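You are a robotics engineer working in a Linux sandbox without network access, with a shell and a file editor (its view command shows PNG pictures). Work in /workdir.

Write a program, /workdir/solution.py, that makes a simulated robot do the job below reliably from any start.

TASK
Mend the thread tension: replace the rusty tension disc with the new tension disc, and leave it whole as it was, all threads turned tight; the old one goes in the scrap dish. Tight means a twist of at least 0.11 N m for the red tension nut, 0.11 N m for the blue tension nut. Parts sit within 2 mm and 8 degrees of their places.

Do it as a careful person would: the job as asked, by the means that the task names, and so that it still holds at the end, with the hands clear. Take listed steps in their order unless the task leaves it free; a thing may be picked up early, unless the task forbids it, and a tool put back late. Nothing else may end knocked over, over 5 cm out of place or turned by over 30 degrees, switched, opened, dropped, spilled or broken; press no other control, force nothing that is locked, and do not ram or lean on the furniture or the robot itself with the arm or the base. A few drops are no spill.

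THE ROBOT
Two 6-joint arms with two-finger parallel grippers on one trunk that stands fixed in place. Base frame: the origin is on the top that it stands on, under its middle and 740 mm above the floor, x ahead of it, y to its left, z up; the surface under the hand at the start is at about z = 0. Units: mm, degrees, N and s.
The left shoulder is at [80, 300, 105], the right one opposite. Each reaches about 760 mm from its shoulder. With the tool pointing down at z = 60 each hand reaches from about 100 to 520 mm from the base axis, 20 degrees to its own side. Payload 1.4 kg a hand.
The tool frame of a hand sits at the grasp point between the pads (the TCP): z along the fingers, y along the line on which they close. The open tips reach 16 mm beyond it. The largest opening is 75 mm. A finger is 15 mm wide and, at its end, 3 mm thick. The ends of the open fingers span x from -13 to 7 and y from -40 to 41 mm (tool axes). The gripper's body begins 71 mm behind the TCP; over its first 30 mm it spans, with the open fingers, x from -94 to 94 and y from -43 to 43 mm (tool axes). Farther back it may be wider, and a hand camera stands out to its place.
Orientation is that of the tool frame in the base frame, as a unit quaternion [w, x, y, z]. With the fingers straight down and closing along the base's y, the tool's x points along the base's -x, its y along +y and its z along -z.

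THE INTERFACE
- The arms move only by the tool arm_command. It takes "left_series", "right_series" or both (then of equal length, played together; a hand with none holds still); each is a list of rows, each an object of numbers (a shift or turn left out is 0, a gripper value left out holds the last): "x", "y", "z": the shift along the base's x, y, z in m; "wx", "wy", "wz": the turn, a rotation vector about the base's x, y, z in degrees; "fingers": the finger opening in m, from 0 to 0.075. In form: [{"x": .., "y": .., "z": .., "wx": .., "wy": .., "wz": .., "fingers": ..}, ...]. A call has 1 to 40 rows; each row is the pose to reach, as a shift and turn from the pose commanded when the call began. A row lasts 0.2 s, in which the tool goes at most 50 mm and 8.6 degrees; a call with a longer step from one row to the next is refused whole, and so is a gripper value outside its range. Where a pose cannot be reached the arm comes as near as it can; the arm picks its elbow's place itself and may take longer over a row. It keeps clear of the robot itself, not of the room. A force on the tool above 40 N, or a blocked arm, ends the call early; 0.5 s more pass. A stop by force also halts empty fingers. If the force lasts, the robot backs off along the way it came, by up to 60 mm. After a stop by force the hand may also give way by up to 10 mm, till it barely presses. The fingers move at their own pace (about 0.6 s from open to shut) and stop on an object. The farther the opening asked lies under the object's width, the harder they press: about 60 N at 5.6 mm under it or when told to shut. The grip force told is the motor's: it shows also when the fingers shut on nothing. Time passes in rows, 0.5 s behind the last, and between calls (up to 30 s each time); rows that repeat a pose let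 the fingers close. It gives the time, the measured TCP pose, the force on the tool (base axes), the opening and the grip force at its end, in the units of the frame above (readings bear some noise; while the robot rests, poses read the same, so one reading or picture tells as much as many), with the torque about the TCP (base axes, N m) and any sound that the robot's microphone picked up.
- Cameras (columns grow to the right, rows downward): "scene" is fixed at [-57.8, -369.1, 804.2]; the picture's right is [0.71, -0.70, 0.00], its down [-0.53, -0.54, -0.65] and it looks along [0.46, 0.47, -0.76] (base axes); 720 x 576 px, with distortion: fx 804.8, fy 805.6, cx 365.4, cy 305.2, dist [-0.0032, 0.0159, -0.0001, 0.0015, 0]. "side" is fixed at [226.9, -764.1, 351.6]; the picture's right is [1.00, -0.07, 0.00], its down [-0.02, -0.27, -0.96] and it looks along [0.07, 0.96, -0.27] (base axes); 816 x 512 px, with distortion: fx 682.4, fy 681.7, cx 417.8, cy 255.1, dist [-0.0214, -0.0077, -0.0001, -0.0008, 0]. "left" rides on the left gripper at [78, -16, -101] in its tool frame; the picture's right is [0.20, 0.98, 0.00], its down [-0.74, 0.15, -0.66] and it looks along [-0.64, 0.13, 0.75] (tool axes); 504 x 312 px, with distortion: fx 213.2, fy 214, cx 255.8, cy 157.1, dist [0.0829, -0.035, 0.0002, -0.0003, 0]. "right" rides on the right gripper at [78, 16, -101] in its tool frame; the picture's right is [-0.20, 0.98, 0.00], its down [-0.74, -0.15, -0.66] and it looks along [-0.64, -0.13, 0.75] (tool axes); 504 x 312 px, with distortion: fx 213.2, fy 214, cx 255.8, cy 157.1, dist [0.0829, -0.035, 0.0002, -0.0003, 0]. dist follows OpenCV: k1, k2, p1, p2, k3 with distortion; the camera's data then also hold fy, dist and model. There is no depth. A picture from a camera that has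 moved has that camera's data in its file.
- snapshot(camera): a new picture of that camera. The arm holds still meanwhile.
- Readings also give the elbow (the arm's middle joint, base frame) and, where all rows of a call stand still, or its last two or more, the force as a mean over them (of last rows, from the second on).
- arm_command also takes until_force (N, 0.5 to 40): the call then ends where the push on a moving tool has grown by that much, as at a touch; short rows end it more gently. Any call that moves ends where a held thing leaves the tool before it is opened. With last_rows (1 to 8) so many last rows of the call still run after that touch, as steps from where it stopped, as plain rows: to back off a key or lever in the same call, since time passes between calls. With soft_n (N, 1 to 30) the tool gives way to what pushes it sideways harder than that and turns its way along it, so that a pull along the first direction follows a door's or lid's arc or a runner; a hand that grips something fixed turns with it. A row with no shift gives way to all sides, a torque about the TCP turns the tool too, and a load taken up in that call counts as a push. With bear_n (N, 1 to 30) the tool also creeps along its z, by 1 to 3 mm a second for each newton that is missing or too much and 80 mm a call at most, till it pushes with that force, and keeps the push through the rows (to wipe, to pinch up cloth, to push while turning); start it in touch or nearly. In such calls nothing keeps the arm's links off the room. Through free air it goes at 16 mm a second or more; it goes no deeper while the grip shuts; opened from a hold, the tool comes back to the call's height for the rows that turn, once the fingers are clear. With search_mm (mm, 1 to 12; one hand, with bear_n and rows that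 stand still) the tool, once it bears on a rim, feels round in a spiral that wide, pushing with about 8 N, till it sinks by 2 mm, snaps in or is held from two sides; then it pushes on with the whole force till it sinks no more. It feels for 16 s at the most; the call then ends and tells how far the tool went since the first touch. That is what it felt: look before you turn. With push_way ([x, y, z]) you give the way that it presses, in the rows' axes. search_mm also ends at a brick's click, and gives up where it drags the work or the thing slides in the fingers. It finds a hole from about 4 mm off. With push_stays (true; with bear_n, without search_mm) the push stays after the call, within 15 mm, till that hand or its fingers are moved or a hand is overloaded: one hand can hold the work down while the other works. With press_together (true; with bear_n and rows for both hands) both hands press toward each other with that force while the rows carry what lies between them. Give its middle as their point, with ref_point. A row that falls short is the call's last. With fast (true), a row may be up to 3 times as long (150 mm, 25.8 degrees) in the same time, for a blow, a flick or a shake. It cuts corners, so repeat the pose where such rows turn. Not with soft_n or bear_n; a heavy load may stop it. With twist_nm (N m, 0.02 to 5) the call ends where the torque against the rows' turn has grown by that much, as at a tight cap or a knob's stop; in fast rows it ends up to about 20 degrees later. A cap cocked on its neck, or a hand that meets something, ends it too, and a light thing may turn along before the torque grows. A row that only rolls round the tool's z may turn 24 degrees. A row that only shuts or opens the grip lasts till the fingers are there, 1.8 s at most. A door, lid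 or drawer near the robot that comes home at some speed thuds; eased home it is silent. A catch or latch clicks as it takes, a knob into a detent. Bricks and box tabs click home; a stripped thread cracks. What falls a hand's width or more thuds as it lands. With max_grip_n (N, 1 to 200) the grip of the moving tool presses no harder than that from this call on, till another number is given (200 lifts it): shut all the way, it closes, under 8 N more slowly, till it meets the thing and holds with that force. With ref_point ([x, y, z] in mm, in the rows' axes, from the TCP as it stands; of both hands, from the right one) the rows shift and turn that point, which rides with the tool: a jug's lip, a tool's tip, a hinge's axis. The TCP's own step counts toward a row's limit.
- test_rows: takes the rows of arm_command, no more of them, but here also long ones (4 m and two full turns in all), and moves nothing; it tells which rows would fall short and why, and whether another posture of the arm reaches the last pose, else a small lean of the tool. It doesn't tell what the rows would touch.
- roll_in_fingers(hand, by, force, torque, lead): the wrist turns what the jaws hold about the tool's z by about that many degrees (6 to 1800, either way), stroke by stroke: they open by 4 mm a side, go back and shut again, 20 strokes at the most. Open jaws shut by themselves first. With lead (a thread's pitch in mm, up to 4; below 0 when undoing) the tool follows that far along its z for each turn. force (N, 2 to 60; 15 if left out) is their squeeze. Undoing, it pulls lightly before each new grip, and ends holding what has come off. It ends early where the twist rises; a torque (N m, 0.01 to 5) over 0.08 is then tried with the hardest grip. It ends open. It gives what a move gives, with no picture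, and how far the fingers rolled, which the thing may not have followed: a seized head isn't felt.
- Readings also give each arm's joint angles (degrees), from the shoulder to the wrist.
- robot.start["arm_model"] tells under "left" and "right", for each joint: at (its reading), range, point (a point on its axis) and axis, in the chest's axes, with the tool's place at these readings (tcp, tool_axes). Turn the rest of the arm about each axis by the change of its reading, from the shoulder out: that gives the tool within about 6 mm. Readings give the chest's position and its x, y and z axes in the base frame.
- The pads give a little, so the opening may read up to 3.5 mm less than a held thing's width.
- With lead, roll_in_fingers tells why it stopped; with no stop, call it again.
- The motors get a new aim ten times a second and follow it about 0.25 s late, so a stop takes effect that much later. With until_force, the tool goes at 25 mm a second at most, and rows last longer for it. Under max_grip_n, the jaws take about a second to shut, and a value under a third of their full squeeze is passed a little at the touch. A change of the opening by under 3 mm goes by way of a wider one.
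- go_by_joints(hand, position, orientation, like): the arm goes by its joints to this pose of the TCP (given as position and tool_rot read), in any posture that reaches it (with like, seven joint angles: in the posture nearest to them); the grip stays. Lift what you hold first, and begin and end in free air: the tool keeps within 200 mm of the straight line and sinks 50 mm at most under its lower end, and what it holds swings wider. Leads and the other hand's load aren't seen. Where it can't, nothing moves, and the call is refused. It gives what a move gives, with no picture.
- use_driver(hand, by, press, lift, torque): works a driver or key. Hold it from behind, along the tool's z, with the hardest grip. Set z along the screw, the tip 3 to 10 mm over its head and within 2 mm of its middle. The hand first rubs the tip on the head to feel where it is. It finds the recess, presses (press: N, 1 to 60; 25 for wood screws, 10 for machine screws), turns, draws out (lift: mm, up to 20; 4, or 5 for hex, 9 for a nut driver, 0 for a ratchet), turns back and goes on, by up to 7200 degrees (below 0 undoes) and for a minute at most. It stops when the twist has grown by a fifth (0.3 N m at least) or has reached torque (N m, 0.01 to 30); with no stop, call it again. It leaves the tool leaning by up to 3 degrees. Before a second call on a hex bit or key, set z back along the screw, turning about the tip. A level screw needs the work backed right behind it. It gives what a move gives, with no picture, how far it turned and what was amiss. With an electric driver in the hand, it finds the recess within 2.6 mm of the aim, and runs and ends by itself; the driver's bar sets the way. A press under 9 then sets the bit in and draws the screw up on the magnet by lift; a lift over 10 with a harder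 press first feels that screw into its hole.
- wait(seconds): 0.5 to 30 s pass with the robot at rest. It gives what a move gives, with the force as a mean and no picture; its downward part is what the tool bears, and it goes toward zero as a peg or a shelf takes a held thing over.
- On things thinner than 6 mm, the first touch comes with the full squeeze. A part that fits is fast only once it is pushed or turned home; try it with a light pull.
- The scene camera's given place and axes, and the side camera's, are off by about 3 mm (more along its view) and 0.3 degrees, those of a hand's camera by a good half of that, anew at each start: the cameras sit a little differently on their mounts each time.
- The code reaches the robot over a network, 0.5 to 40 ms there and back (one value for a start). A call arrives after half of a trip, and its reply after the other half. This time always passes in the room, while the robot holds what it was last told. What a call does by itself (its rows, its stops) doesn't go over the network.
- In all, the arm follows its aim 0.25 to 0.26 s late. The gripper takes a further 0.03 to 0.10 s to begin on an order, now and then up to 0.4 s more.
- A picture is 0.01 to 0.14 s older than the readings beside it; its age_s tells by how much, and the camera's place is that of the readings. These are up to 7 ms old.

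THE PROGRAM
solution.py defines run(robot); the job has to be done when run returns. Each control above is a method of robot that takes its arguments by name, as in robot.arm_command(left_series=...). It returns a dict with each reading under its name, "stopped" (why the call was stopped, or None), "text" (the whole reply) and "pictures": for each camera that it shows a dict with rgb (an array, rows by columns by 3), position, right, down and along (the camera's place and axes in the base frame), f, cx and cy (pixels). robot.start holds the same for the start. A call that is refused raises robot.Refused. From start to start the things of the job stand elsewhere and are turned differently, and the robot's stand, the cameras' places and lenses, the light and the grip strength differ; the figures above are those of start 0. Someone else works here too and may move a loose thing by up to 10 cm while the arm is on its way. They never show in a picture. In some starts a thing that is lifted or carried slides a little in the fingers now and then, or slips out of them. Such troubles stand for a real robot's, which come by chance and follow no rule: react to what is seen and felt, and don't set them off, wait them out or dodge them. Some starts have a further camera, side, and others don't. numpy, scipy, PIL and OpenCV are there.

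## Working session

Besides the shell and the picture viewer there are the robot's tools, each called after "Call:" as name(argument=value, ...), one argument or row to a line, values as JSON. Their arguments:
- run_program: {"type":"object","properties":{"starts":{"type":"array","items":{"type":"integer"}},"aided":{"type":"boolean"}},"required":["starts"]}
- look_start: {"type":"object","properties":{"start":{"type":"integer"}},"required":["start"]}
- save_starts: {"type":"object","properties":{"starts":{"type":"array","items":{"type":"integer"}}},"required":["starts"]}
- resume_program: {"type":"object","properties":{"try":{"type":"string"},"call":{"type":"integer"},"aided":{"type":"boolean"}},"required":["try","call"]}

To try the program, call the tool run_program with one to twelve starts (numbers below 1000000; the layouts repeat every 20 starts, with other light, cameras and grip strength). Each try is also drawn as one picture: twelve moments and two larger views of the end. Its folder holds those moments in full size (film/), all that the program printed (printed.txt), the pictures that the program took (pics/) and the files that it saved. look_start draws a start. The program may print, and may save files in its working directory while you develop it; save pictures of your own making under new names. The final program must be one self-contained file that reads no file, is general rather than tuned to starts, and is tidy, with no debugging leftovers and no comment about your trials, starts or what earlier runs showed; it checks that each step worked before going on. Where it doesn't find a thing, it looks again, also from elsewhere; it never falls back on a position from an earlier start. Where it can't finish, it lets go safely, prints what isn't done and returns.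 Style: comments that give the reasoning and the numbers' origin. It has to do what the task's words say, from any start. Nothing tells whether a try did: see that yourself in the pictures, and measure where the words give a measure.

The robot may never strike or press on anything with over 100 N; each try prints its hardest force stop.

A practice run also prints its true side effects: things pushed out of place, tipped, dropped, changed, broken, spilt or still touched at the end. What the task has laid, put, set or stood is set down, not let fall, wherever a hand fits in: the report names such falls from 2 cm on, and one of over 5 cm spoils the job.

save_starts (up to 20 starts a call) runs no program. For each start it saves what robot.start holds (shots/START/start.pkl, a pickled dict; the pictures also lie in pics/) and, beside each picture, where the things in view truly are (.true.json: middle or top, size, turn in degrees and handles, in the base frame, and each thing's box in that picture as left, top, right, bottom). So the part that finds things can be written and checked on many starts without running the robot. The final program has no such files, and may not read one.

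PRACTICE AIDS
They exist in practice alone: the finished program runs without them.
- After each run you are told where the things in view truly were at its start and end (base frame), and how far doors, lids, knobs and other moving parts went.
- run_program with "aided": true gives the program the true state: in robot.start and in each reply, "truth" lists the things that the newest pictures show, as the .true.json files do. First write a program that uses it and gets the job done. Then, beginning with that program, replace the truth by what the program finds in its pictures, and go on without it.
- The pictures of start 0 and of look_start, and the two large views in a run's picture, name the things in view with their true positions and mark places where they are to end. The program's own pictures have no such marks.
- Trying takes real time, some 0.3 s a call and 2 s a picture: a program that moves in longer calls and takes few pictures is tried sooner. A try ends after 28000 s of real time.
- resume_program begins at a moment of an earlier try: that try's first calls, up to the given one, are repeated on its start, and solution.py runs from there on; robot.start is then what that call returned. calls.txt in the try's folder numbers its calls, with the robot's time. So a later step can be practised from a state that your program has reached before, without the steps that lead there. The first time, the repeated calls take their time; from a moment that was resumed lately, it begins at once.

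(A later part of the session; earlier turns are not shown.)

```bash
cd /workdir && cat src/e_job.py
```

```text
# ---------------------------------------------------------------- the job

# foot: its height on the post. below: how far under its foot the fingertips may go there without
# meeting a wider part. width: the opening read on it. rims: radius and height of its outline, far
# from the camera and near it. The spring is squeezed lightly, the rest so hard that it cannot pivot.
Part = namedtuple("Part", "name foot height below width squeeze rims")
NUT = Part("red nut", 92, 15, 0.5, 23.4, 200, ((12, 13.7), (12, 3.9)))
WASHER = Part("washer", 88, 4, 2.5, 20, 200, ((10.3, 4), (10.5, 0)))
SPRING = Part("spring", 70, 18, -5, 17, 15, ((6.3, 18), (10, 0)))
CUP = Part("cup", 67, 7, -0.8, 27.7, 200, ((14.4, 7), (14.4, 7)))
FELT = Part("felt pad", 63, 4, -0.8, 26.5, 200, ((14, 4), (14, 0)))
UPPER_DISC = Part("upper disc", 59.5, 3.5, 0.5, 30.2, 200, ((16, 3.5), (16, 2.5)))
RUSTY_DISC = Part("rusty disc", 56, 3.5, 1.5, 30.2, 200, ((16, 1), (16.3, 0)))
NEW_DISC = RUSTY_DISC._replace(name="new disc")
STACK = (NUT, WASHER, SPRING, CUP, FELT, UPPER_DISC)       # what lies over the rusty disc, top down

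# A place for a part: on which thing, where on it, and the top of the post or pin there.
Site = namedtuple("Site", "thing xy top")
POST = Site("block", RED_POST, 104.0)
BLUE_SITE = Site("block", BLUE_POST, 104.0)
PEG_SEAT, PIN_TOP, TRAY_FLOOR, DISH_FLOOR = 20.0, 31.4, 6.2, 4.0
CLEAR = 118                  # fingertips and load pass over the nuts (107 mm) at this height
OPEN = 42                    # 5 mm a side round the widest part
TIPS = np.array([0, 0, TIP])
# The tool's yaw from each thing's. At the block the fingers then close 20 degrees off the line of
# the posts, which keeps them clear of the thread guide and the blue nut in the camera's view.
FACING = {"block": 70, "tray": 90}
STROKE = 112                 # the wrist turns 118 degrees either way
LEAD = 2 * STROKE / 360      # mm a stroke, at a pitch of 1 mm
# The twist reads about 0.05 N m of the wrist's own friction, and scatters by as much again.
TIGHT = 0.26


class Job:
    def __init__(self, robot):
        self.robot, self.hand = robot, Hand(robot)
        self.arm = self.hand.arm
        self.base = self.arm.points[0] * [1, 1, 0]
        self.part, self.foot = None, TIPS          # what is held, and its foot in the tool frame
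        self.lies = {}                             # part's name: site, and its foot there

    # -- finding things

    def survey(self, things):
        """Look over the table from above, till these things are known."""
        hand = self.hand
        hand.known -= set(things)
        for radius, bearing, yaw in ((220, -40, -40), (220, 0, 0), (220, -70, -70), (300, -50, -20),
                                     (150, 0, 0), (150, -40, -40), (300, 0, 0), (220, 35, 35),
                                     (150, -70, -70), (300, -70, -70), (300, 30, 30)):
            hand.go(self.base + turn(bearing * UP) @ [radius, 0, 165], upright(yaw))
            picture = hand.snap()
            for thing in ("block", "tray"):
                if thing in hand.known:
                    hand.track(picture, thing)
                else:
                    hand.recognise(picture, thing)
            if len(hand.known) == 2:
                return
        raise Trouble("the %s is nowhere to be seen" % min({"block", "tray"} - hand.known))

    def look(self, thing):
        """Take a picture and follow the thing in it. False if it had to be found anew."""
        self.picture = self.hand.snap()
        if self.hand.track(self.picture, thing):
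            return True
        if not self.hand.recognise(self.picture, thing):
            self.rise()
            self.survey([thing])
        return False

    # -- moving

    def pose_at(self, site, z, spot, yaw=None):
        """The upright pose that brings a spot of the tool frame to the height z over a site."""
        if yaw is None:
            yaw = self.hand.state[PLACE[site.thing]][2] + FACING[site.thing]
        return self.hand.point(site.thing, site.xy, z) - upright(yaw) @ spot, upright(yaw)

    def miss(self, site, z, spot):
        """How far that spot now is from there, in the base frame."""
        tcp, tool = self.hand.pose()
        return tcp + tool @ spot - self.hand.point(site.thing, site.xy, z)

    def bearing(self, site):
        return heading(self.hand.point(site.thing, site.xy, 0) - self.base)

    def go(self, tcp, tool, step=30, **options):
        done = self.hand.go(tcp, tool, step, **options)
        if self.part and abs(self.arm.opening - self.part.width) > 4:
            raise Trouble("the %s slipped out of the fingers" % self.part.name)
        return done

    def rise(self, step=10):
        """Straight up, till fingers and load are clear of everything."""
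        tcp, tool = self.hand.pose(joints=self.arm.aim)
        lift = CLEAR + max(TIP, self.foot[2]) - tcp[2]
        if lift > 2:
            self.go(tcp + lift * UP, tool, step)

    def approach(self, site, yaw=None):
        """Come to stand high over a site, and see that it is still there."""
        for _ in range(4):
            self.rise()
            self.go(*self.pose_at(site, CLEAR, self.foot * [1, 1, 0] + [0, 0, max(TIP, self.foot[2])], yaw))
            if self.look(site.thing):
                return
        raise Trouble("the %s cannot be followed in the pictures" % site.thing)

    def settle(self, site, z, spot, across, up, yaw=None):
        """Shake the arm into place and look, till it is within these limits or gets no nearer."""
        for attempt in range(6):
            self.go(*self.pose_at(site, z, spot, yaw), step=12, shake=SHAKE)
            if not self.look(site.thing):
                self.approach(site, yaw)
                continue
            miss = self.miss(site, z, spot) / (1 + 0.1 * attempt)
            if length(miss[:2]) < across and abs(miss[2]) < up:
                return
        if length(miss) > 3:
            raise Trouble("the hand does not come to its place over the %s" % site.thing)

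    # -- taking and leaving

    def hold(self, part, foot):
        self.part, self.foot = part, foot
        self.hand.load = None
        if part:
            ring = circle(np.zeros(2), part.rims[1][0] + 2, 16)[0]
            self.hand.load = foot + np.vstack([np.c_[ring, np.full(16, z)] for z in (1, -part.height - 1)])

    def take(self, part, site, z, below):
        """Grip the part whose foot is at z, and draw it off its post or pin."""
        for _ in range(3):
            self.approach(site)
            self.settle(site, z - below, TIPS + [0.5, 0, 0], 1.5, 0.5)
            self.hand.set_fingers(0, max_grip_n=part.squeeze)
            if abs(self.arm.opening - part.width) < 1.5:
                foot = -self.hand.pose()[1].T @ self.miss(site, z, np.zeros(3))
                self.hold(part, foot * [1, 0, 1])
                self.go(*self.pose_at(site, site.top + 5, self.foot), step=4, free=False)
                return
            self.hand.set_fingers(OPEN)
        raise Trouble("the %s is not where it should be" % part.name)

    def check_load(self):
        """See in the last picture where the part lies in the fingers."""
        shift = find_held(self.picture, self.hand.mount(), self.part, self.foot)
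        # Picture and reckoning are about equally good; a bigger gap means that it has slid.
        self.hold(self.part, self.foot + [shift if abs(shift) > 1.5 else shift / 2, 0, 0])

    def thread(self, site):
        """Bring the held part's hole onto the post or pin, and 10 mm down it."""
        for bias in (0, 0, 1, -1, 2, -2, 0):
            self.check_load()
            # Going down, and more so bearing down, the soft arm creeps away from its base.
            inward = self.pose_at(site, 0, TIPS)[1].T @ turn(self.bearing(site) * UP) @ [-1, 0, 0]
            spot = self.foot + [bias, 0, 0]
            self.settle(site, site.top + 4, spot - 0.3 * inward, 0.55, 1.5)
            self.go(*self.pose_at(site, site.top - 4, spot - 0.3 * inward), step=1.5, free=False)
            if self.miss(site, site.top - 4, spot)[2] > 2.3:         # it sits on the top: wiggle
                self.go(*self.pose_at(site, site.top - 4, spot - 1.3 * inward), shake=SHAKE, free=False)
            if self.miss(site, site.top - 4, spot)[2] < 2.3:
                depth = 7 if self.part is NUT and site is POST else 10      # the thread starts 6 mm down
                self.go(*self.pose_at(site, site.top - depth, spot), step=2, free=False)
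                if self.miss(site, site.top - depth, spot)[2] < 3.5:
                    return
            self.go(*self.pose_at(site, site.top + 6, spot), step=3)
            self.look(site.thing)
        raise Trouble("the %s does not go onto its %s" % (self.part.name, "post" if site is POST else "peg"))

    def let_go(self):
        self.hand.set_fingers(OPEN)
        self.hold(None, TIPS)

    def lay_aside(self, site):
        """Set the held part down on a peg, or on the tray's floor."""
        part, seat = self.part, PEG_SEAT if site.top == PIN_TOP else TRAY_FLOOR
        self.approach(site)
        if site.top == PIN_TOP:
            self.thread(site)
        else:
            self.check_load()
            self.settle(site, seat + 6, self.foot, 2, 2)
        self.go(*self.pose_at(site, seat - 0.7, self.foot), step=2, free=False)
        miss = self.miss(site, seat, self.foot)
        if miss[2] > 2.5:
            raise Trouble("the %s does not come to rest on the tray" % part.name)
        self.let_go()
        shift = (turn(-self.hand.state[PLACE["tray"]][2] * UP) @ miss)[:2]
        if site.top == PIN_TOP:              # the pin leaves it 1.3 mm of play
            shift *= min(1, 1.3 / length(shift))
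        self.lies[part.name] = site._replace(xy=site.xy + shift), seat

    def put_on_post(self):
        part = self.part
        self.approach(POST)
        self.thread(POST)
        # The tips stop short of the part underneath; from there it slides 3 mm at most.
        lowest = part.foot + max(0, TIP - self.foot[2] - part.below)
        self.go(*self.pose_at(POST, lowest, self.foot), step=4, free=False)
        if self.miss(POST, lowest, self.foot)[2] > 3:
            raise Trouble("the %s sticks on the post" % part.name)
        self.let_go()

    def scrap(self):
        """Set the held disc down in the scrap dish."""
        hand = self.hand
        self.rise()
        middle = None
        for radius, bearing in ((280, -55), (280, -25), (280, -80), (200, 0), (350, -55), (200, 30)):
            self.go(self.base + turn(bearing * UP) @ [radius, 0, 160], upright(bearing))
            found = find_dish(hand.snap(), hand.camera())
            if found:
                middle = found[0]
                break
        if middle is None:
            raise Trouble("the scrap dish is nowhere to be seen")
        for _ in range(4):
            # Rolled, the wrist reaches 60 mm farther before the tool must lean, and its camera is out of the way.
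            far = length(middle - self.base[:2]) > 400
            yaw = heading(middle - self.base[:2]) + (100 if far else 0)
            tcp, tool = np.r_[middle, CLEAR + TIP + 12], upright(yaw)
            hand.roll(hand.pose(joints=self.arm.aim)[0], heading(hand.pose()[0] - self.base) + (100 if far else 0))
            self.arm.swing(hand.joints_for(tcp, tool))
            found = find_dish(hand.snap(), hand.camera())
            if not found:
                raise Trouble("the scrap dish is lost from sight")
            moved, middle = length(found[0] - middle), found[0]
            if moved < 25:
                break
        above = self.arm.aim
        low = hand.joints_for(np.r_[middle, DISH_FLOOR + TIP], tool)
        lean = np.arccos(-hand.pose(joints=low)[1][2, 2])
        path = [above]
        for z in np.r_[np.linspace(CLEAR, 25, 7), np.linspace(20, DISH_FLOOR, 5)] + 17 * np.sin(lean):
            path.append(hand.joints_for(np.r_[middle, z + TIP], tool, path[-1]))
        self.arm.play(path[1:], free=False)
        if abs(self.arm.opening - self.part.width) > 4:
            raise Trouble("the %s slipped out of the fingers" % self.part.name)
        self.let_go()
        self.arm.play(path[-3::-1])
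        self.arm.swing(hand.joints_for(*self.pose_at(POST, CLEAR + 12, TIPS, self.bearing(POST))))

    # -- the nuts

    def regrip_nut(self, site, z, yaw, squeeze):
        """Open, turn the hand back round the nut whose foot is at z, and shut it again."""
        self.hand.set_fingers(36)
        self.hand.roll(*self.axis(site, z, yaw))
        self.hand.set_fingers(0, max_grip_n=squeeze)
        if abs(self.arm.opening - NUT.width) > 2:
            raise Trouble("the fingers do not find the nut")

    def axis(self, site, z, yaw):
        return self.hand.point(site.thing, site.xy, z - NUT.below + TIP), self.bearing(site) + yaw

    def unscrew(self):
        """Undo the red nut, pulling lightly at each stroke, till it comes up with the hand."""
        self.approach(POST)
        self.settle(POST, NUT.foot - NUT.below, TIPS, 1.5, 1)
        self.hand.red_nut_on = False
        for stroke in range(16):
            z = min(NUT.foot + stroke * LEAD, POST.top - 6)
            self.regrip_nut(POST, z, -STROKE, 30)
            self.hand.roll(*self.axis(POST, z + LEAD + 4, STROKE), free=False)
            if self.miss(POST, z + LEAD + 4 - NUT.below, TIPS)[2] > -1.8:
                self.hand.roll(*self.axis(POST, z + LEAD + 8, STROKE), free=False)
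                if self.miss(POST, z + LEAD + 8 - NUT.below, TIPS)[2] > -3:
                    self.hold(NUT, TIPS - [0, 0, NUT.below])
                    self.rise(4)
                    self.hand.roll(self.hand.pose(joints=self.arm.aim)[0], self.bearing(POST))
                    return
        raise Trouble("the red nut does not come off")

    def screw_on(self):
        self.approach(POST)
        self.thread(POST)
        z = POST.top - 6
        below = TIP - self.foot[2]
        self.hold(None, TIPS)
        # Backwards first, so that the thread's start is not crossed.
        self.hand.roll(*self.axis(POST, z - 2 - below + NUT.below, STROKE), free=False, max_grip_n=25)
        for stroke in range(16):
            z = max(z - LEAD, NUT.foot)
            push = 2 if stroke < 2 else 0
            turned = self.hand.roll(*self.axis(POST, z - push, -STROKE), free=False, twist_nm=0.17)
            if (not turned or self.twist() > 0.16) and self.tighten(POST):
                return
            self.regrip_nut(POST, z, STROKE, 25)
        raise Trouble("the red nut does not get tight")

    def twist(self):
        return self.arm.reply["left_ft_torque"][2]

    def tighten(self, site):
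        """With the hardest grip, turn a nut on in small steps. True once it bears the twist."""
        yaw = 100
        self.hand.set_fingers(36)
        self.hand.roll(*self.axis(site, NUT.foot + 1, yaw), shake=SHAKE)
        self.regrip_nut(site, NUT.foot + 1, yaw, 200)
        twists = [0]
        while yaw > 40:
            yaw -= 2 if twists[-1] > 0.17 else 4
            self.hand.roll(*self.axis(site, NUT.foot + 1, yaw), step=5, free=False)
            twists.append(self.twist())
            if min(twists[-2:]) > TIGHT:
                self.hand.set_fingers(OPEN)
                return True
        return False

    def check_blue_nut(self):
        self.approach(BLUE_SITE, self.bearing(BLUE_SITE) + 70)
        self.settle(BLUE_SITE, NUT.foot, TIPS, 1.5, 1, self.bearing(BLUE_SITE) + 70)
        if not any(self.tighten(BLUE_SITE) for _ in range(3)):
            raise Trouble("the blue nut does not get tight")

    # -- the whole

    def stow_right_arm(self):
        """It has no part in the job, and stands over where the dish may be."""
        rows = [{"x": -0.11 * share, "y": -0.2 * share, "z": 0.02 * share, "wz": -30 * share}
                for share in np.linspace(0, 1, 8)[1:]]
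        self.robot.arm_command(right_series=rows)

    def run(self):
        hand = self.hand
        self.stow_right_arm()
        hand.go(self.base + [270, 0, 160], upright(0), opening=OPEN)
        hand.track(hand.snap(), "fingers")
        self.survey(["block", "tray"])
        new = 3
        hand.taken[new] = NEW_DISC.height
        self.lies[NEW_DISC.name] = Site("tray", PEGS[new], PIN_TOP), PEG_SEAT
        pegs = sorted(set(range(8)) - {new},
                      key=lambda peg: abs(length(hand.point("tray", PEGS[peg], 0) - self.base) - 270))

        self.unscrew()
        for part in STACK:
            if part is not NUT:
                self.take(part, POST, part.foot, part.below)
            if part is SPRING:               # its bore would slip over a peg's shoulder
                self.lay_aside(Site("tray", np.zeros(2), 0))
            else:
                self.lay_aside(Site("tray", PEGS[pegs[0]], PIN_TOP))
                hand.taken[pegs.pop(0)] = part.height
        self.take(RUSTY_DISC, POST, RUSTY_DISC.foot, RUSTY_DISC.below)
        self.scrap()
        for part in (NEW_DISC,) + STACK[::-1]:
            site, z = self.lies[part.name]
            self.take(part, site, z, -3 if part is SPRING else 0.5 if part in (NUT, UPPER_DISC) else 2)
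            if part is NUT:
                self.screw_on()
            else:
                self.put_on_post()
        hand.red_nut_on = True
        self.check_blue_nut()
        self.rise()


def run(robot):
    job = Job(robot)
    try:
        job.run()
        print("Done.")
    except Trouble as trouble:
        print("Not done: %s." % trouble)
```

```bash
cd /workdir && cat dev/dbg2.py dev/mk.sh dev/mock.py dev/inhand.py dev/share.py dev/mont.py dev/mkres.py dev/util.py
```

```text
# ---- development only
import pickle, time as _time, traceback
LOG=[]; T0=_time.time()
np.set_printoptions(linewidth=200,suppress=True,precision=2)
def say(*a):
    print(f'[{SPY.n} {SPY.clock:.0f}s]',*a)
class Spy:
    def __init__(s,r): s.r=r; s.start=r.start; s.Refused=r.Refused; s.n=0; s.truth=r.start.get('truth'); s.clock=0; s.spent=0
    def __getattr__(s,k):
        f=getattr(s.r,k)
        def g(**kw):
            t=_time.time(); out=f(**kw); s.n+=1; s.clock=out.get('clock',s.clock); s.spent+=_time.time()-t
            if 'pictures' in out and out['pictures']: s.truth=out.get('truth')
            ex=[l for l in out['text'].split('\n') if not l.startswith(('right_','chest','left_','left joints','clock','taken'))]
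            if ex: say('   >>',k,ex)
            return out
        return g
_fit=Hand.fit
def fit(s,picture,thing,prior,cov,reaches):
    r=_fit(s,picture,thing,prior,cov,reaches)
    d=s.pose(r[2])[0]-s.pose(prior)[0]
    if thing!='fingers': d=d-np.r_[(r[2]-prior)[PLACE[thing]][:2],0]
    if r[0]<.72 or length(d)>3.5 or r[1]<60: say(f'     fit {thing} share {r[0]:.2f} n {r[1]} shift',d)
    return r
Hand.fit=fit
_snap=Hand.snap
def snap(s):
    p=_snap(s); j=JOB
    LOG.append(dict(n=s.robot.n,data=p.data,state=s.state.copy(),cov=s.covariance.copy(),joints=s.arm.joints.copy(),opening=s.arm.opening,truth=s.robot.truth,load=s.load,taken=dict(s.taken),nut=s.red_nut_on,
        arm2=(s.arm.aim.copy(),s.arm.command.copy(),s.arm.way.copy(),list(s.arm.stops)[-150:],s.arm.in_step),part=j.part and j.part.name,foot=j.foot.copy(),lies={k:(tuple(v[0]),)+tuple(v[1:]) for k,v in j.lies.items()}))
    return p
Hand.snap=snap
def save():
    for e in LOG[:-1]:
        if not isinstance(e['arm2'][3],bytes): e['arm2']=e['arm2'][:3]+(np.array(e['arm2'][3],np.float32).tobytes(),e['arm2'][4])
    pickle.dump(LOG,open('log.pkl','wb'))
TN={'red nut':'red tension','washer':'stop washer','spring':'cone spring','cup':'spring cup','felt pad':'felt pad','upper disc':'tension disc','new disc':'tension disc','rusty disc':'rusty'}
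def true_held(j):
    if not j.robot.truth: return ''
    p,R=j.hand.pose(); P=p+R@j.foot
    c=[t for t in j.robot.truth if t['name'].startswith(TN[j.part.name])]
    if not c: return ''
    t=min(c,key=lambda t:length(t['centre']-P))
    return f"true {t['centre']} {t['foot_top_z']} tilt {t['tilt']} est {P}"
def wrap(name,after=None,before=None):
    f=getattr(Job,name)
    def g(s,*a,**k):
        b=before(s,*a,**k) if before else None
        r=f(s,*a,**k)
        if after: after(s,r,b,*a,**k)
        return r
    setattr(Job,name,g)
def toolmiss(s,site,z,spot): return (s.hand.pose()[1].T@s.miss(site,z,spot))*[1,1,-1]
wrap('settle',lambda s,r,b,site,z,spot,*a,**k:say('   settled',site.thing,'z %.1f'%z,toolmiss(s,site,z,spot),'in',(s.robot.n-b)//2),lambda s,*a,**k:s.robot.n)
wrap('check_load',lambda s,r,b:say('   load',s.part.name,b,'->',s.foot,'open',s.arm.opening,true_held(s)),lambda s:s.foot.copy())
wrap('take',lambda s,r,b,part,*a:say('   took',s.foot,'open',s.arm.opening,s.arm.grip),lambda s,part,*a:say('== take',part.name))
for nm in('unscrew','screw_on','scrap','check_blue_nut','survey'): wrap(nm,lambda s,*a,**k:save(),lambda s,*a,nm=nm,**k:say('==',nm,'real %.0f in calls %.0f'%(_time.time()-T0,SPY.spent)))
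_go=Job.go
def go(s,tcp,tool,step=30,**k):
    r=_go(s,tcp,tool,step,**k)
    if k.get('free') is False and s.part:
        p,R=s.hand.pose(); d=R.T@(p-tcp)*[1,1,-1]; say('     contact move: foot z %.1f'%(p+R@s.foot)[2],'lag',d,'shake' if k.get('shake') else '','F',s.arm.force)
    return r
Job.go=go
_roll=Hand.roll
def roll(s,tcp,yaw,step=18,**k):
    r=_roll(s,tcp,yaw,step,**k)
    if k.get('free') is False: say('     roll tips z %.1f'%(s.pose()[0][2]-TIP),'lag',s.pose()[0]-tcp,'tz',s.arm.reply['left_ft_torque'][2],'q6 %.0f lag %.1f'%(s.arm.joints[5],(s.arm.aim-s.arm.joints)[5]),s.arm.opening,s.arm.grip)
    return r
Hand.roll=roll
_dish=find_dish
def find_dish(p,c):
    r=_dish(p,c); say('   dish',r); return r
_Job=Job.__init__
def init(s,robot):
    global JOB,SPY
    SPY=Spy(robot); JOB=s; _Job(s,SPY)
Job.__init__=init
_run=run
def run(robot):
    try: _run(robot)
    except Exception: traceback.print_exc(file=__import__('sys').stdout)
    try:
        JOB.hand.snap()
        for t in SPY.truth or []: print('  T',t['name'],t['centre'],t['foot_top_z'],t['tilt'])
    except Exception: pass
    say('real %.0f in calls %.0f'%(_time.time()-T0,SPY.spent)); save()
#!/bin/sh
cd /workdir; cat src/[a-e]_*.py dev/dbg2.py "$@" > solution.py; python3 -c "import ast;ast.parse(open('solution.py').read())"; python3 -m pyflakes solution.py 2>/dev/null | head; date
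import sys,glob,json,time,numpy as np,traceback
sys.path.insert(0,'/workdir/dev'); import util
exec(''.join(open(f).read() for f in sorted(glob.glob('/workdir/src/[a-z]_*.py'))))
DISH={0:(325,-150),1:(284,-251),4:(300,145),10:(330,45),14:(335,-222),11:(345,-190)}
class Mock:
    class Refused(Exception): pass
    def __init__(s,n):
        s.start=util.load(n); s.n=n; s.a=Arm(s,'left'); s.q=s.a.joints.copy(); s.cmd=s.a.forward(s.q)[:2]; s.t=0; s.open=75; s.calls=0; s.pics=0; s.width=23.4; s.tz=0; s.low=[]
    def reply(s):
        p,R,_=s.a.forward(s.q); x,y,z,w=Rotation.from_matrix(R).as_quat(); j=np.zeros(7); j[s.a.real]=s.q
        return {'left_tool_rot':[w,x,y,z],'left_position':p,'left_joint angles':j,'left_opening':s.open,'left_finger_force':0,'left_wrist_force':[0,0,0],'left_ft_torque':[0,0,s.tz],'stopped':None,'text':'','clock':s.t}
    def snapshot(s,camera): s.pics+=1; return dict(s.reply(),pictures=s.start['pictures'])
    def wait(s,seconds): s.t+=seconds; return s.reply()
    def arm_command(s,left_series=None,right_series=None,fast=False,**k):
        rows=left_series or right_series; assert len(rows)<=40; s.calls+=1; s.t+=.5+.2*len(rows)
        p0,R0=np.zeros(3),np.eye(3)
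        for r in rows:
            p=np.array([r.get(a,0) for a in 'xyz'])*1000; R=turn([r.get(a,0) for a in('wx','wy','wz')])
            if length(p-p0)>(150 if fast else 50) or length(turn_of(R@R0.T))>(25.8 if fast else 8.6): raise s.Refused('step %.0f %.1f'%(length(p-p0),length(turn_of(R@R0.T))))
            p0,R0=p,R
            if left_series:
                s.q=s.a.inverse(s.cmd[0]+p,R@s.cmd[1],s.q); assert (s.q>s.a.limits[:,0]).all() and (s.q<s.a.limits[:,1]).all(),s.q
                if 'fingers' in r:
                    o=max(r['fingers']*1000,s.width if r['fingers']<.01 else 0); s.t+=1.2 if o<s.open else .3 if o>s.open else 0; s.open=o
        if left_series: s.cmd=s.cmd[0]+p,R@s.cmd[1]
        return s.reply()
def setup(n):
    r=Mock(n); T=util.truth(n); b=T['tension block']; t=T['tension disc']
    c=np.array(t['centre'][:2])-turn(t['yaw']*UP)[:2,:2]@PEGS[3]
    def rec(h,p,thing):
        h.state[PLACE[thing]]=np.r_[b['centre'][:2],b['yaw']] if thing=='block' else np.r_[c,t['yaw']]; h.known.add(thing); return True
    Hand.recognise=rec; Hand.track=lambda *a:True
    return r
if __name__=='__main__':
  _take=Job.take
  def take(s,part,*a): s.robot.width=part.width; _take(s,part,*a)
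  Job.take=take
  _t=Job.tighten
  def tighten(s,site): s.robot.tz=.3; return _t(s,site)
  Job.tighten=tighten
  _so=Job.screw_on
  def so(s): s.robot.tz=.3; _so(s)
  Job.screw_on=so
  find_held=lambda *a:0
  for n in map(int,sys.argv[1:]):
    r=setup(n); find_dish=lambda p,c:(np.array(DISH.get(n,(290,-150)),float),.8); t=time.time()
    try: run(r)
    except Exception: traceback.print_exc()
    print(n,'sim %.0f calls %d pics %d cpu %.0f'%(r.t,r.calls,r.pics,time.time()-t))
import sys; sys.path.insert(0,'/workdir/dev')
from share import *
np.set_printoptions(linewidth=200,suppress=True,precision=2)
# far rim (r,z), near rim (r,z), hole (r,z)
SH={'nut':((12,13.7),(12,3.9),(3.4,15)),'washer':((10.5,4),(10.5,0),(3.65,4)),'cup':((14.7,7),(14.7,0),(3.65,3)),'felt':((14,4),(14,0),(3.65,4)),
 'disc':((16,3.5),(16,2.5),(3.65,1)),'rusty':((16,1),(16,0),(3.65,3.5)),'spring':((7.5,18),(10,0),(5,18))}
def arcs(shape):
    P=[];O=[];K=[]
    for k,((r,z),ang) in enumerate(zip(shape,(np.linspace(115,245,19),np.linspace(-60,60,13),np.arange(0,360,22.5)))):
        a=np.radians(ang); o=np.c_[np.cos(a),np.sin(a),0*a]; P.append(o*r+[0,0,-z]); O.append(o); K+=[k]*len(a)
    return np.vstack(P),np.vstack(O),np.array(K)
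def scores(p,cam,P,O,poses):
    eye,axes=cam
    c,s=np.cos(np.radians(poses[:,2:3])),np.sin(np.radians(poses[:,2:3]))
    def px(Q): return p.pixels((np.stack([c*Q[:,0]+s*Q[:,2]+poses[:,:1],0*c+Q[:,1],-s*Q[:,0]+c*Q[:,2]+poses[:,1:2]],-1)-eye)@axes)
    a=px(P); T=np.c_[-O[:,1],O[:,0],O[:,2]]; t=px(P+.1*T)-a; n=t[...,::-1]*[1,-1]/np.linalg.norm(t,axis=-1,keepdims=True)
    g=np.linalg.norm(p.sample(a+.8*n)-p.sample(a-.8*n),axis=-1)
    return g,a
if __name__=='__main__':
    L={e['n']:e for e in pickle.load(open('/workdir/runs/012_start13/log.pkl','rb'))}; h=mk(13)
    ims=[]
    for name,ns,x0,under in(('nut',(102,112),0,1.2),('washer',(131,139),-.05,2.3),('spring',(164,174),-.15,-5.3),('cup',(195,205),.23,-.7),('felt',(222,236),.17,-.7),('disc',(261,273),-.2,-.4),('rusty',(294,310),-.15,.1)):
      for n in ns:
        e=dict(L[n]); e['load']=None; p=restore(h,e); cam=h.mount(); P,O,K=arcs(SH[name]); z0=TIP-under
        out=[]
        for k in range(3):   # each arc by itself: x and radius
            best=[]
            for dr in np.arange(-1.5,1.51,.1):
                xs=np.arange(-3,3,.05); g,_=scores(p,cam,(P+dr*O)[K==k],O[K==k],np.c_[xs,0*xs+z0,0*xs]); s=np.sqrt(g).mean(1); best.append((s.max(),xs[s.argmax()]-x0,dr))
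            g,_=scores(p,cam,P[K==k],O[K==k],np.c_[xs,0*xs+z0,0*xs]); s=np.sqrt(g).mean(1)
            out.append('dx %5.2f (%.1f) | free %5.2f dr %4.1f (%.1f)'%(xs[s.argmax()]-x0,s.max(),max(best)[1],max(best)[2],max(best)[0]))
        print(name,n,'  ##  '.join(out))
        g,a=scores(p,cam,P,O,np.array([[x0,z0,0]]))
        sc=5; im=cv2.resize(p.data['rgb'][90:160,222:292,::-1].copy(),None,fx=sc,fy=sc,interpolation=cv2.INTER_CUBIC)
        for q in a[0]: cv2.circle(im,tuple(int(v) for v in (q-[222,90]+.5)*sc),1,(255,255,0),-1)
        ims.append(im)
    ims+=[ims[0]*0]*2
    cv2.imwrite('/tmp/v.png',np.vstack([np.hstack(ims[i:i+4]) for i in range(0,16,4)]))
import sys,pickle,numpy as np,cv2
sys.path.insert(0,'/workdir/dev')
src=''.join(open(f).read() for f in sorted(__import__('glob').glob('/workdir/src/[a-d]_*.py')))
exec(src)
from util import load
class R: pass
def mk(start):
    r=R(); r.start=load(start%20); return Hand(r)
def restore(h,e):
    h.state=e['state'].copy(); h.covariance=e['cov'].copy(); h.arm.joints=e['joints']; h.arm.opening=e['opening']; h.load=e['load']; h.taken=e['taken']; h.red_nut_on=e['nut']
    p=Picture(e['data']); eye,axes=h.mount()
    for hull in finger_hulls(h.arm.opening)+([] if h.load is None else [h.load]): p.cover((hull-eye)@axes)
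    return p
def draw(h,p,thing,name,sc=3):
    cam=h.camera(thing); o=h.outlines(thing,cam[0])
    seen,edges,normals,steps=p.edges(o,cam,2,thing!='fingers')
    px=p.pixels((o.points-cam[0])@cam[1]); gap=((edges-px)*normals).sum(1)
    im=cv2.resize(p.data['rgb'][...,::-1].copy(),None,fx=sc,fy=sc,interpolation=cv2.INTER_CUBIC)
    for q,s,st,g in zip(px,seen,steps,gap):
        if s: cv2.circle(im,tuple(int(v) for v in (q+.5)*sc),2,(0,255,0) if st>0 and abs(g)<.8 else (0,255,255) if st>0 else (0,0,255),-1)
    cv2.imwrite(name,im)
    for k in np.unique(o.kinds):
        m=seen&(o.kinds==k); print(k,m.sum(),(m&(steps>0)).sum(),(m&(steps>0)&(abs(gap)<.8)).sum(),'mean gap %.2f'%np.median(gap[m&(steps>0)]) if (m&(steps>0)).any() else '')
if __name__=='__main__':
    L=pickle.load(open(sys.argv[1]+'/log.pkl','rb')); h=mk(int(sys.argv[1].split('start')[-1]))
    e=[e for e in L if e['n']==int(sys.argv[2])][0]
    p=restore(h,e); print(h.track(p,sys.argv[3])); draw(h,p,sys.argv[3],'/tmp/v.png')
import sys,pickle,numpy as np,cv2
run=sys.argv[1]; ns=[int(x) for x in sys.argv[2].split(',')]
box=[int(x) for x in sys.argv[3].split(',')] if len(sys.argv)>3 else [200,70,320,170]
sc=int(sys.argv[4]) if len(sys.argv)>4 else 4
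cols=int(sys.argv[5]) if len(sys.argv)>5 else 3
L={e['n']:e for e in pickle.load(open(run+'/log.pkl','rb'))}
ims=[]
for n in ns:
    n=min(L,key=lambda k:abs(k-n))
    im=cv2.resize(L[n]['data']['rgb'][box[1]:box[3],box[0]:box[2],::-1].copy(),None,fx=sc,fy=sc,interpolation=cv2.INTER_CUBIC)
    cv2.putText(im,str(n),(4,18),0,.6,(0,255,255),2); ims.append(im)
while len(ims)%cols: ims.append(ims[0]*0)
cv2.imwrite('/tmp/v.png',np.vstack([np.hstack(ims[i:i+cols]) for i in range(0,len(ims),cols)]))
import sys,pickle,base64,zlib
run,n=sys.argv[1],int(sys.argv[2])
L=pickle.load(open(run+'/log.pkl','rb')); e=[e for e in L if e['n']==n][0]
st=pickle.load(open('/workdir/shots/%d/start.pkl'%(int(run.rstrip('/').split('start')[-1])%20),'rb'))
e={k:v for k,v in e.items() if k not in('data','truth')}
e['start']=e.get('start') or {k:v for k,v in st.items() if k not in('pictures','truth')}
print("RESUME=%r"%base64.b64encode(zlib.compress(pickle.dumps(e))).decode())
import json,pickle,numpy as np,cv2,glob
from PIL import Image
from scipy.spatial.transform import Rotation as Rot
def Rz(d): return Rot.from_euler('z',d,degrees=True).as_matrix()
def proj(c,P):
    d=np.asarray(P,float)-c['position']; z=d@c['along']; x=d@c['right']/z; y=d@c['down']/z
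    k=c['dist']; r=x*x+y*y; s=1+k[0]*r+k[1]*r*r
    xd=x*s+2*k[2]*x*y+k[3]*(r+2*x*x); yd=y*s+k[2]*(r+2*y*y)+2*k[3]*x*y
    return np.stack([c['cx']+c['f']*xd, c['cy']+c['fy']*yd],-1)
def load(s): return pickle.load(open(f'/workdir/shots/{s}/start.pkl','rb'))
def truth(s): 
    o={}
    for t in json.load(open(f'/workdir/shots/{s}/pics/000_scene.true.json'))['things']:
        if t['name']=='tension disc' and t['centre'][2]>30: continue
        o[t['name']]=t
    return o
def ortho(c,org,yaw,z,xr,yr,res):
    X,Y=np.meshgrid(np.arange(xr[0],xr[1],res),np.arange(yr[1],yr[0],-res))
    P=np.stack([X,Y,0*X+z],-1)@Rz(yaw).T+[org[0],org[1],0]
    uv=proj(c,P).astype(np.float32)
    return cv2.remap(c['rgb'],uv[...,0],uv[...,1],cv2.INTER_CUBIC)
```

```bash
cd /workdir && head -c 9000 runs/016_start13/printed.txt; echo; echo ......; tail -n 30 runs/016_start13/printed.txt; ls runs/016_start13; tail -n 12 runs/016_start13/calls.txt
```

```text
[1 2s]    >> arm_command ["right joints allow a turn about the tool's z of: [130.0, -110.0]"]
[3 3s] == survey real 2 in calls 2
[5 5s]      fit block share 0.87 n 129 shift [-12.14   3.61   3.39]
[5 5s] == unscrew real 5 in calls 3
[9 11s]    settled block z 91.5 [ 0.55 -0.73 -0.86] in 1
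[13 18s]      roll tips z 91.1 lag [ 0.25 -0.04 -4.98] tz -0.09 q6 104 lag 0.3 23.5 27.2
[17 26s]      roll tips z 92.4 lag [ 0.76  0.49 -4.35] tz -0.06 q6 104 lag 0.7 24.0 26.3
[21 35s]      roll tips z 93.5 lag [ 1.39  1.57 -3.84] tz -0.08 q6 104 lag 0.4 23.5 26.3
[25 44s]      roll tips z 93.3 lag [ 1.09  1.91 -4.66] tz -0.08 q6 104 lag 0.5 24.0 25.6
[29 53s]      roll tips z 93.9 lag [ 1.39  1.8  -4.66] tz -0.09 q6 104 lag 0.5 23.5 26.4
[33 61s]      roll tips z 94.0 lag [ 0.76  0.91 -5.23] tz -0.08 q6 104 lag 0.6 24.0 27.7
[37 70s]      roll tips z 95.5 lag [ 1.08  1.51 -4.39] tz -0.08 q6 104 lag 0.4 23.5 26.0
[41 79s]      roll tips z 95.9 lag [ 0.77  0.98 -4.62] tz -0.06 q6 104 lag 0.4 24.0 27.5
[45 88s]      roll tips z 96.3 lag [ 0.87  1.2  -4.77] tz -0.05 q6 104 lag 0.3 23.5 26.1
[49 96s]      roll tips z 102.8 lag [0.15 0.8  1.06] tz -0.05 q6 104 lag 0.2 24.0 27.5
[50 97s]      roll tips z 107.9 lag [0.06 0.88 2.19] tz 0.0 q6 105 lag -0.1 24.0 27.7
[54 102s]    load red nut [ 0.    0.   14.55] -> [ 1.9   0.   14.55] open 24.0 true [302.0, 205.0, 126.0] [119.0, 134.0] tilt 0 est [315.51 212.21 118.48]
[62 114s]    settled tray z 35.4 [ 0.38 -0.55 -0.45] in 4
[63 116s]      contact move: foot z 27.3 lag [ 0.1  -0.37 -0.09]  F [0.4 0.5 0.2]
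[64 118s]      contact move: foot z 21.7 lag [ 0.07 -0.49  0.27]  F [-0.1 -0.4  1.3]
[65 119s]      contact move: foot z 19.8 lag [ 0.36 -0.47  0.47]  F [ 0.1 -0.1  3. ]
[66 120s] == take washer
[75 132s]    settled block z 85.5 [-0.47  0.04  0.06] in 3
[77 135s]      contact move: foot z 110.0 lag [-0.9   0.46  0.96]  F [-0.9 -0.6 -2.4]
[77 135s]    took [ 0.73 -0.   12.68] open 20.0 55.6
[80 138s]    load washer [ 0.73 -0.   12.68] -> [ 1.08  0.   12.68] open 20.0 true [287.0, 385.0, 124.0] [122.0, 126.0] tilt 0 est [298.67 392.69 122.44]
[86 148s]    settled tray z 35.4 [ 0.13 -0.29  0.57] in 3
[87 150s]      contact move: foot z 26.1 lag [ 1.29 -0.32 -1.35]  F [-0.3 -0.7  0.2]
[88 151s]      contact move: foot z 20.5 lag [ 1.12 -0.13 -0.86]  F [ 0.1 -0.9  2.1]
[89 152s]      contact move: foot z 20.5 lag [ 0.93 -0.26  1.16]  F [1.  0.5 5.1]
[90 153s] == take spring
[97 164s]    settled block z 75.0 [-1.03 -0.85  0.27] in 2
[99 169s]      contact move: foot z 110.6 lag [-1.17  0.06  1.61]  F [-0.3 -0.2 -0.9]
[99 169s]    took [ 1.58  0.   20.44] open 17.0 12.0
[102 172s]    load spring [ 1.58  0.   20.44] -> [ 1.73  0.   20.44] open 17.0 true [257.0, 295.0, 125.0] [116.0, 134.0] tilt 1 est [269.1  304.02 116.2 ]
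[104 176s]    settled tray z 12.2 [ 0.26 -0.35  0.  ] in 1
[105 178s]      contact move: foot z 6.2 lag [ 1.02 -0.63  0.69]  F [0.3 0.7 2.2]
[106 179s] == take cup
[111 187s]    settled block z 67.8 [ 1.29  0.61 -0.02] in 1
[113 191s]      contact move: foot z 111.0 lag [-0.11 -0.41  1.95]  F [-1.7  1.1 -1.3]
[113 191s]    took [-0.96 -0.   15.93] open 27.8 56.1
[116 194s]    load cup [-0.96 -0.   15.93] -> [-0.81  0.   15.93] open 27.8 true [298.0, 266.0, 122.0] [118.0, 126.0] tilt 0 est [310.74 276.45 118.68]
[120 200s]    settled tray z 35.4 [-0.19 -0.08 -0.5 ] in 2
[121 202s]      contact move: foot z 26.8 lag [ 0.42 -0.12 -0.56]  F [ 0.3 -0.1  0.8]
[122 204s]      contact move: foot z 21.2 lag [ 0.3  -0.1  -0.24]  F [ 0.  -0.1  0.4]
[123 205s]      contact move: foot z 20.1 lag [ 0.7  -0.28  0.77]  F [-0.8 -1.2  4. ]
[124 206s] == take felt pad
[131 216s]    settled block z 63.8 [0.2  0.33 0.07] in 2
[133 220s]      contact move: foot z 108.9 lag [-0.16 -0.32 -0.1 ]  F [ 0.4  0.3 -2.9]
[133 220s]    took [ 0.11 -0.   15.92] open 26.5 56.5
[136 223s]    load felt pad [ 0.11 -0.   15.92] -> [ 0.51  0.   15.92] open 26.5 true [291.0, 327.0, 120.0] [118.0, 122.0] tilt 0 est [302.58 338.   117.89]
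[138 227s]    settled tray z 35.4 [ 0.53  0.15 -0.75] in 1
[139 229s]      contact move: foot z 26.9 lag [ 0.78 -0.21 -0.46]  F [-0.2 -0.2  0.6]
[140 230s]      contact move: foot z 21.1 lag [ 0.17 -0.31 -0.29]  F [0.2 0.7 0.7]
[141 231s]      contact move: foot z 19.9 lag [ 0.78 -0.57  0.59]  F [-0.5 -0.3  3.3]
[142 232s] == take upper disc
[149 243s]    settled block z 59.0 [-0.5  -0.67  0.53] in 2
[151 248s]      contact move: foot z 109.5 lag [-1.05  0.6   0.51]  F [-1.5  0.1 -2.7]
[151 248s]    took [ 1.28  0.   15.27] open 30.2 55.9
[154 252s]    load upper disc [ 1.28  0.   15.27] -> [ 1.38  0.   15.27] open 30.2 true [216.0, 380.0, 119.0] [116.0, 121.0] tilt 2 est [226.02 389.8  117.07]
[160 261s]    settled tray z 35.4 [ 0.29 -0.39 -0.2 ] in 3
[161 263s]      contact move: foot z 27.4 lag [ 0.46 -0.28 -0.05]  F [-0.1 -0.3  1.2]
[162 264s]      contact move: foot z 21.5 lag [ 0.69 -0.61  0.13]  F [ 1.1 -0.1  0.8]
[163 265s]      contact move: foot z 19.8 lag [ 0.45 -0.01  0.53]  F [ 1.4 -0.7  3.2]
[164 266s] == take rusty disc
[171 277s]    settled block z 54.5 [-0.45  0.09  0.23] in 2
[173 282s]      contact move: foot z 108.7 lag [-1.1  -0.05 -0.31]  F [-0.1  0.9 -2. ]
[173 282s]    took [ 1.32 -0.   13.88] open 30.5 56.3
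[173 282s] == scrap real 358 in calls 348
[176 285s]    dish None
[178 287s]    dish None
[180 289s]    dish None
[182 293s]    dish None
[184 296s]    dish (array([ 290. , -187.5]), np.float32(0.573076))
[187 302s]    dish (array([ 295., -185.]), np.float32(0.6638599))
[191 320s] == take new disc
[197 329s]    settled tray z 18.0 [-0.47 -0.22 -0.1 ] in 2
[206 341s]    settled tray z 18.0 [-0.09 -0.22 -0.3 ] in 2
[213 351s]    settled tray z 18.0 [ 1.46  0.21 -0.14] in 1
Not done: the new disc is not where it should be.
  T tension block [262.0, 38.0, 52.0] [0.0, 104.0] 0
  T felt pad [249.0, 82.0, 54.0] [52.0, 56.0] 0
  T tension disc [230.0, 201.0, 22.0] [20.0, 24.0] 180
  T tension disc [214.0, 379.0, 22.0] [20.0, 24.0] 0
  T felt pad [289.0, 326.0, 22.0] [20.0, 24.0] 0
  T spring cup [294.0, 267.0, 24.0] [20.0, 27.0] 0
  T cone spring [256.0, 293.0, 15.0] [6.0, 24.0] 0
  T stop washer [283.0, 386.0, 22.0] [20.0, 24.0] 0
  T felt pad [274.0, -5.0, 54.0] [52.0, 56.0] 0
  T tension disc [274.0, -5.0, 58.0] [56.0, 60.0] 180
  T tension disc [274.0, -5.0, 61.0] [60.0, 63.0] 0
  T felt pad [274.0, -5.0, 65.0] [63.0, 67.0] 0
  T spring cup [274.0, -5.0, 71.0] [67.0, 74.0] 0
  T cone spring [274.0, -5.0, 79.0] [70.0, 88.0] 0
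  T stop washer [274.0, -5.0, 90.0] [88.0, 92.0] 0
  T red tension nut [300.0, 207.0, 28.0] [20.0, 35.0] 0
[216 354s] real 413 in calls 397

......
[173 282s]    took [ 1.32 -0.   13.88] open 30.5 56.3
[173 282s] == scrap real 358 in calls 348
[176 285s]    dish None
[178 287s]    dish None
[180 289s]    dish None
[182 293s]    dish None
[184 296s]    dish (array([ 290. , -187.5]), np.float32(0.573076))
[187 302s]    dish (array([ 295., -185.]), np.float32(0.6638599))
[191 320s] == take new disc
[197 329s]    settled tray z 18.0 [-0.47 -0.22 -0.1 ] in 2
[206 341s]    settled tray z 18.0 [-0.09 -0.22 -0.3 ] in 2
[213 351s]    settled tray z 18.0 [ 1.46  0.21 -0.14] in 1
Not done: the new disc is not where it should be.
  T tension block [262.0, 38.0, 52.0] [0.0, 104.0] 0
  T felt pad [249.0, 82.0, 54.0] [52.0, 56.0] 0
  T tension disc [230.0, 201.0, 22.0] [20.0, 24.0] 180
  T tension disc [214.0, 379.0, 22.0] [20.0, 24.0] 0
  T felt pad [289.0, 326.0, 22.0] [20.0, 24.0] 0
  T spring cup [294.0, 267.0, 24.0] [20.0, 27.0] 0
  T cone spring [256.0, 293.0, 15.0] [6.0, 24.0] 0
  T stop washer [283.0, 386.0, 22.0] [20.0, 24.0] 0
  T felt pad [274.0, -5.0, 54.0] [52.0, 56.0] 0
  T tension disc [274.0, -5.0, 58.0] [56.0, 60.0] 180
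  T tension disc [274.0, -5.0, 61.0] [60.0, 63.0] 0
  T felt pad [274.0, -5.0, 65.0] [63.0, 67.0] 0
  T spring cup [274.0, -5.0, 71.0] [67.0, 74.0] 0
  T cone spring [274.0, -5.0, 79.0] [70.0, 88.0] 0
  T stop washer [274.0, -5.0, 90.0] [88.0, 92.0] 0
  T red tension nut [300.0, 207.0, 28.0] [20.0, 35.0] 0
[216 354s] real 413 in calls 397
calls.txt
film
film.png
log.pkl
pics
printed.txt
solution.py
205 341.1 s arm_command
206 341.2 s snapshot
207 342.2 s arm_command
208 343.1 s arm_command
209 345.9 s arm_command
210 346.6 s arm_command
211 346.6 s snapshot
212 350.9 s arm_command
213 350.9 s snapshot
214 352.4 s arm_command
215 353.7 s arm_command
216 353.7 s snapshot
```

```bash
cd /workdir && python3 dev/mont.py runs/016_start13 195,197,201,206,213,216 150,40,370,200 3 3 && cat runs/016_start1/printed.txt | tail -n 45 | cut -c1-220; echo; tail -n 60 runs/016_start7/printed.txt | cut -c1-220
```

```text
[1 2s]    >> arm_command ["right joints allow a turn about the tool's z of: [130.0, -110.0]"]
[3 3s] == survey real 2 in calls 2
[5 5s]      fit block share 0.80 n 154 shift [-3.6  13.34 -1.98]
[5 5s]      fit tray share 0.83 n 352 shift [-3.31 -2.82  3.82]
[5 5s] == unscrew real 4 in calls 3
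[7 8s]      fit block share 0.89 n 178 shift [-2.26 -5.1  -1.63]
[9 11s]    settled block z 91.5 [-0.43  0.01 -0.38] in 1
[13 18s]      roll tips z 92.1 lag [-0.01 -1.11 -4.  ] tz -0.02 q6 103 lag 0.2 23.6 25.8
[17 28s]      roll tips z 92.6 lag [ 0.3  -0.72 -4.13] tz -0.04 q6 103 lag 0.3 23.8 31.5
[21 36s]      roll tips z 91.5 lag [ 0.2  -0.31 -5.84] tz -0.06 q6 104 lag 0.0 23.8 26.4
[25 45s]      roll tips z 93.2 lag [ 0.41 -0.33 -4.76] tz -0.02 q6 103 lag 0.3 23.9 25.7
[29 54s]      roll tips z 93.6 lag [ 0.52 -0.44 -4.98] tz -0.04 q6 104 lag -0.2 23.8 26.5
[33 62s]      roll tips z 95.1 lag [ 0.33 -0.46 -4.09] tz -0.05 q6 103 lag 0.5 23.8 26.0
[37 71s]      roll tips z 94.7 lag [ 0.12 -0.34 -5.12] tz -0.04 q6 103 lag 0.4 23.9 26.3
[41 80s]      roll tips z 95.7 lag [ 0.42 -0.46 -4.77] tz -0.04 q6 103 lag 0.4 23.8 26.1
[45 89s]      roll tips z 95.5 lag [ 0.22 -0.95 -5.57] tz -0.04 q6 103 lag 0.0 24.0 26.3
[49 97s]      roll tips z 102.0 lag [-0.92 -0.09  0.28] tz -0.04 q6 103 lag 0.1 23.6 31.2
[50 98s]      roll tips z 106.3 lag [-1.29 -0.12  0.59] tz -0.02 q6 104 lag -0.1 23.6 30.9
[54 104s]    load red nut [ 0.    0.   14.55] -> [ 0.3   0.   14.55] open 23.6 true [294.0, 206.0, 128.0] [120.0, 136.0] tilt 0 est [293.81 194.2  118.32]
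[63 118s]    >> arm_command ['stopped in row 9 (left hand): the held thing left the tool; the commanded pose is now the measured one']
Not done: the red nut slipped out of the fingers.
  T tension block [241.0, -49.0, 52.0] [0.0, 104.0] 0
  T felt pad [227.0, -6.0, 54.0] [52.0, 56.0] 0
  T tension disc [225.0, 142.0, 22.0] [20.0, 24.0] 180
  T tension disc [227.0, -6.0, 61.0] [59.0, 63.0] 0
  T felt pad [227.0, -6.0, 65.0] [63.0, 67.0] 0
  T spring cup [227.0, -6.0, 70.0] [67.0, 74.0] 0
  T cone spring [227.0, -6.0, 79.0] [70.0, 88.0] 0
  T stop washer [227.0, -6.0, 90.0] [88.0, 92.0] 0
  T felt pad [254.0, -92.0, 54.0] [52.0, 56.0] 0
  T tension disc [254.0, -92.0, 58.0] [56.0, 60.0] 180
  T tension disc [254.0, -92.0, 61.0] [60.0, 63.0] 0
  T felt pad [254.0, -92.0, 65.0] [63.0, 67.0] 0
  T spring cup [254.0, -92.0, 71.0] [67.0, 74.0] 0
  T cone spring [254.0, -92.0, 79.0] [70.0, 88.0] 0
  T stop washer [254.0, -92.0, 90.0] [88.0, 92.0] 0
  T red tension nut [248.0, 210.0, 14.0] [6.0, 21.0] 180
[64 118s] real 232 in calls 229

[1 2s]    >> arm_command ["right joints allow a turn about the tool's z of: [130.0, -110.0]"]
[3 3s] == survey real 2 in calls 2
[5 5s]      fit block share 0.98 n 185 shift [ 0.29 -3.42 -1.19]
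[5 5s] == unscrew real 4 in calls 3
[11 13s]    settled block z 91.5 [ 0.57 -0.3  -0.37] in 2
[15 20s]      roll tips z 91.6 lag [ 1.67  1.77 -4.56] tz -0.05 q6 99 lag -0.1 23.8 31.1
[19 28s]      roll tips z 91.4 lag [ 0.97  1.56 -5.34] tz -0.05 q6 99 lag -0.0 23.8 30.3
[23 37s]      roll tips z 93.3 lag [ 1.02  0.65 -4.02] tz -0.07 q6 99 lag -0.3 23.8 31.2
[27 46s]      roll tips z 93.7 lag [ 1.12  1.14 -4.31] tz -0.03 q6 99 lag 0.1 23.4 30.0
[31 54s]      roll tips z 95.0 lag [ 1.04  1.13 -3.65] tz -0.03 q6 99 lag 0.2 23.8 30.8
[35 63s]      roll tips z 94.3 lag [ 1.22  1.54 -4.96] tz -0.04 q6 99 lag -0.1 23.4 30.5
[39 72s]      roll tips z 95.1 lag [ 1.35  1.84 -4.77] tz -0.02 q6 99 lag -0.0 23.8 30.5
[43 81s]      roll tips z 95.3 lag [ 0.95  1.34 -5.21] tz -0.02 q6 99 lag -0.3 23.8 31.1
[47 90s]      roll tips z 95.4 lag [ 1.34  1.62 -5.7 ] tz 0.01 q6 99 lag 0.3 24.1 30.8
[51 98s]      roll tips z 101.8 lag [0.88 0.17 0.06] tz -0.03 q6 99 lag -0.0 23.4 30.0
[52 99s]      roll tips z 105.8 lag [-0.15  1.13  0.1 ] tz 0.0 q6 99 lag -0.5 23.4 29.3
[56 104s]      fit tray share 0.87 n 334 shift [-1.32 -1.75  3.16]
[56 104s]    load red nut [ 0.    0.   14.55] -> [ 3.6   0.   14.55] open 23.4 true [336.0, 283.0, 124.0] [115.0, 134.0] tilt 9 est [326.26 286.09 119.34]
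[64 116s]      fit tray share 0.87 n 237 shift [4.37 1.75 0.16]
[68 121s]    settled tray z 35.4 [-1.03 -0.62  0.62] in 6
[69 123s]      contact move: foot z 34.4 lag [-0.97 -0.6   7.02]  F [2.4 0.4 9. ]
[70 126s]      contact move: foot z 34.8 lag [-1.91 -0.21  7.37] shake F [-0.7 -0.7  3.6]
[72 127s]    load red nut [ 3.6   0.   14.55] -> [ 3.6   0.   14.55] open 23.4 true [339.0, 284.0, 45.0] [35.0, 55.0] tilt 8 est [330.99 296.09  40.15]
[82 140s]    settled tray z 35.4 [-0.46 -0.09  0.85] in 5
[83 142s]      contact move: foot z 34.3 lag [-0.44  0.4   6.95]  F [2.  0.4 8.6]
[84 145s]      contact move: foot z 30.3 lag [0.31 0.42 2.87] shake F [-1.2 -0.6  1.4]
[86 146s]    load red nut [ 3.6   0.   14.55] -> [ 3.6   0.   14.55] open 23.4 true [339.0, 284.0, 43.0] [33.0, 52.0] tilt 8 est [331.01 296.76  37.85]
[98 162s]    settled tray z 35.4 [ 1.26 -0.29 -0.32] in 6
[99 164s]      contact move: foot z 26.9 lag [ 1.55 -0.38 -0.56]  F [-0.9  0.3  1.8]
[100 165s]      contact move: foot z 23.2 lag [ 2.1  -0.32  1.84]  F [-0.5 -0.1  3.4]
[101 166s]      contact move: foot z 23.3 lag [ 1.11 -0.53  4.02]  F [3.9 0.3 5.4]
Not done: the red nut does not come to rest on the tray.
  T tension block [217.0, 121.0, 52.0] [0.0, 104.0] 0
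  T felt pad [220.0, 166.0, 54.0] [52.0, 56.0] 0
  T tension disc [272.0, 280.0, 22.0] [20.0, 24.0] 180
  T tension disc [220.0, 166.0, 61.0] [59.0, 63.0] 0
  T felt pad [220.0, 166.0, 65.0] [63.0, 67.0] 0
  T spring cup [220.0, 166.0, 70.0] [67.0, 74.0] 0
  T cone spring [220.0, 166.0, 79.0] [70.0, 88.0] 0
  T stop washer [220.0, 166.0, 90.0] [88.0, 92.0] 0
  T felt pad [215.0, 76.0, 54.0] [52.0, 56.0] 0
  T tension disc [215.0, 76.0, 58.0] [56.0, 60.0] 180
  T tension disc [215.0, 76.0, 61.0] [60.0, 63.0] 0
  T felt pad [215.0, 76.0, 65.0] [63.0, 67.0] 0
  T spring cup [215.0, 76.0, 71.0] [67.0, 74.0] 0
  T cone spring [215.0, 76.0, 79.0] [70.0, 88.0] 0
  T stop washer [215.0, 76.0, 90.0] [88.0, 92.0] 0
  T red tension nut [343.0, 284.0, 28.0] [19.0, 38.0] 8
[102 166s] real 275 in calls 269
```

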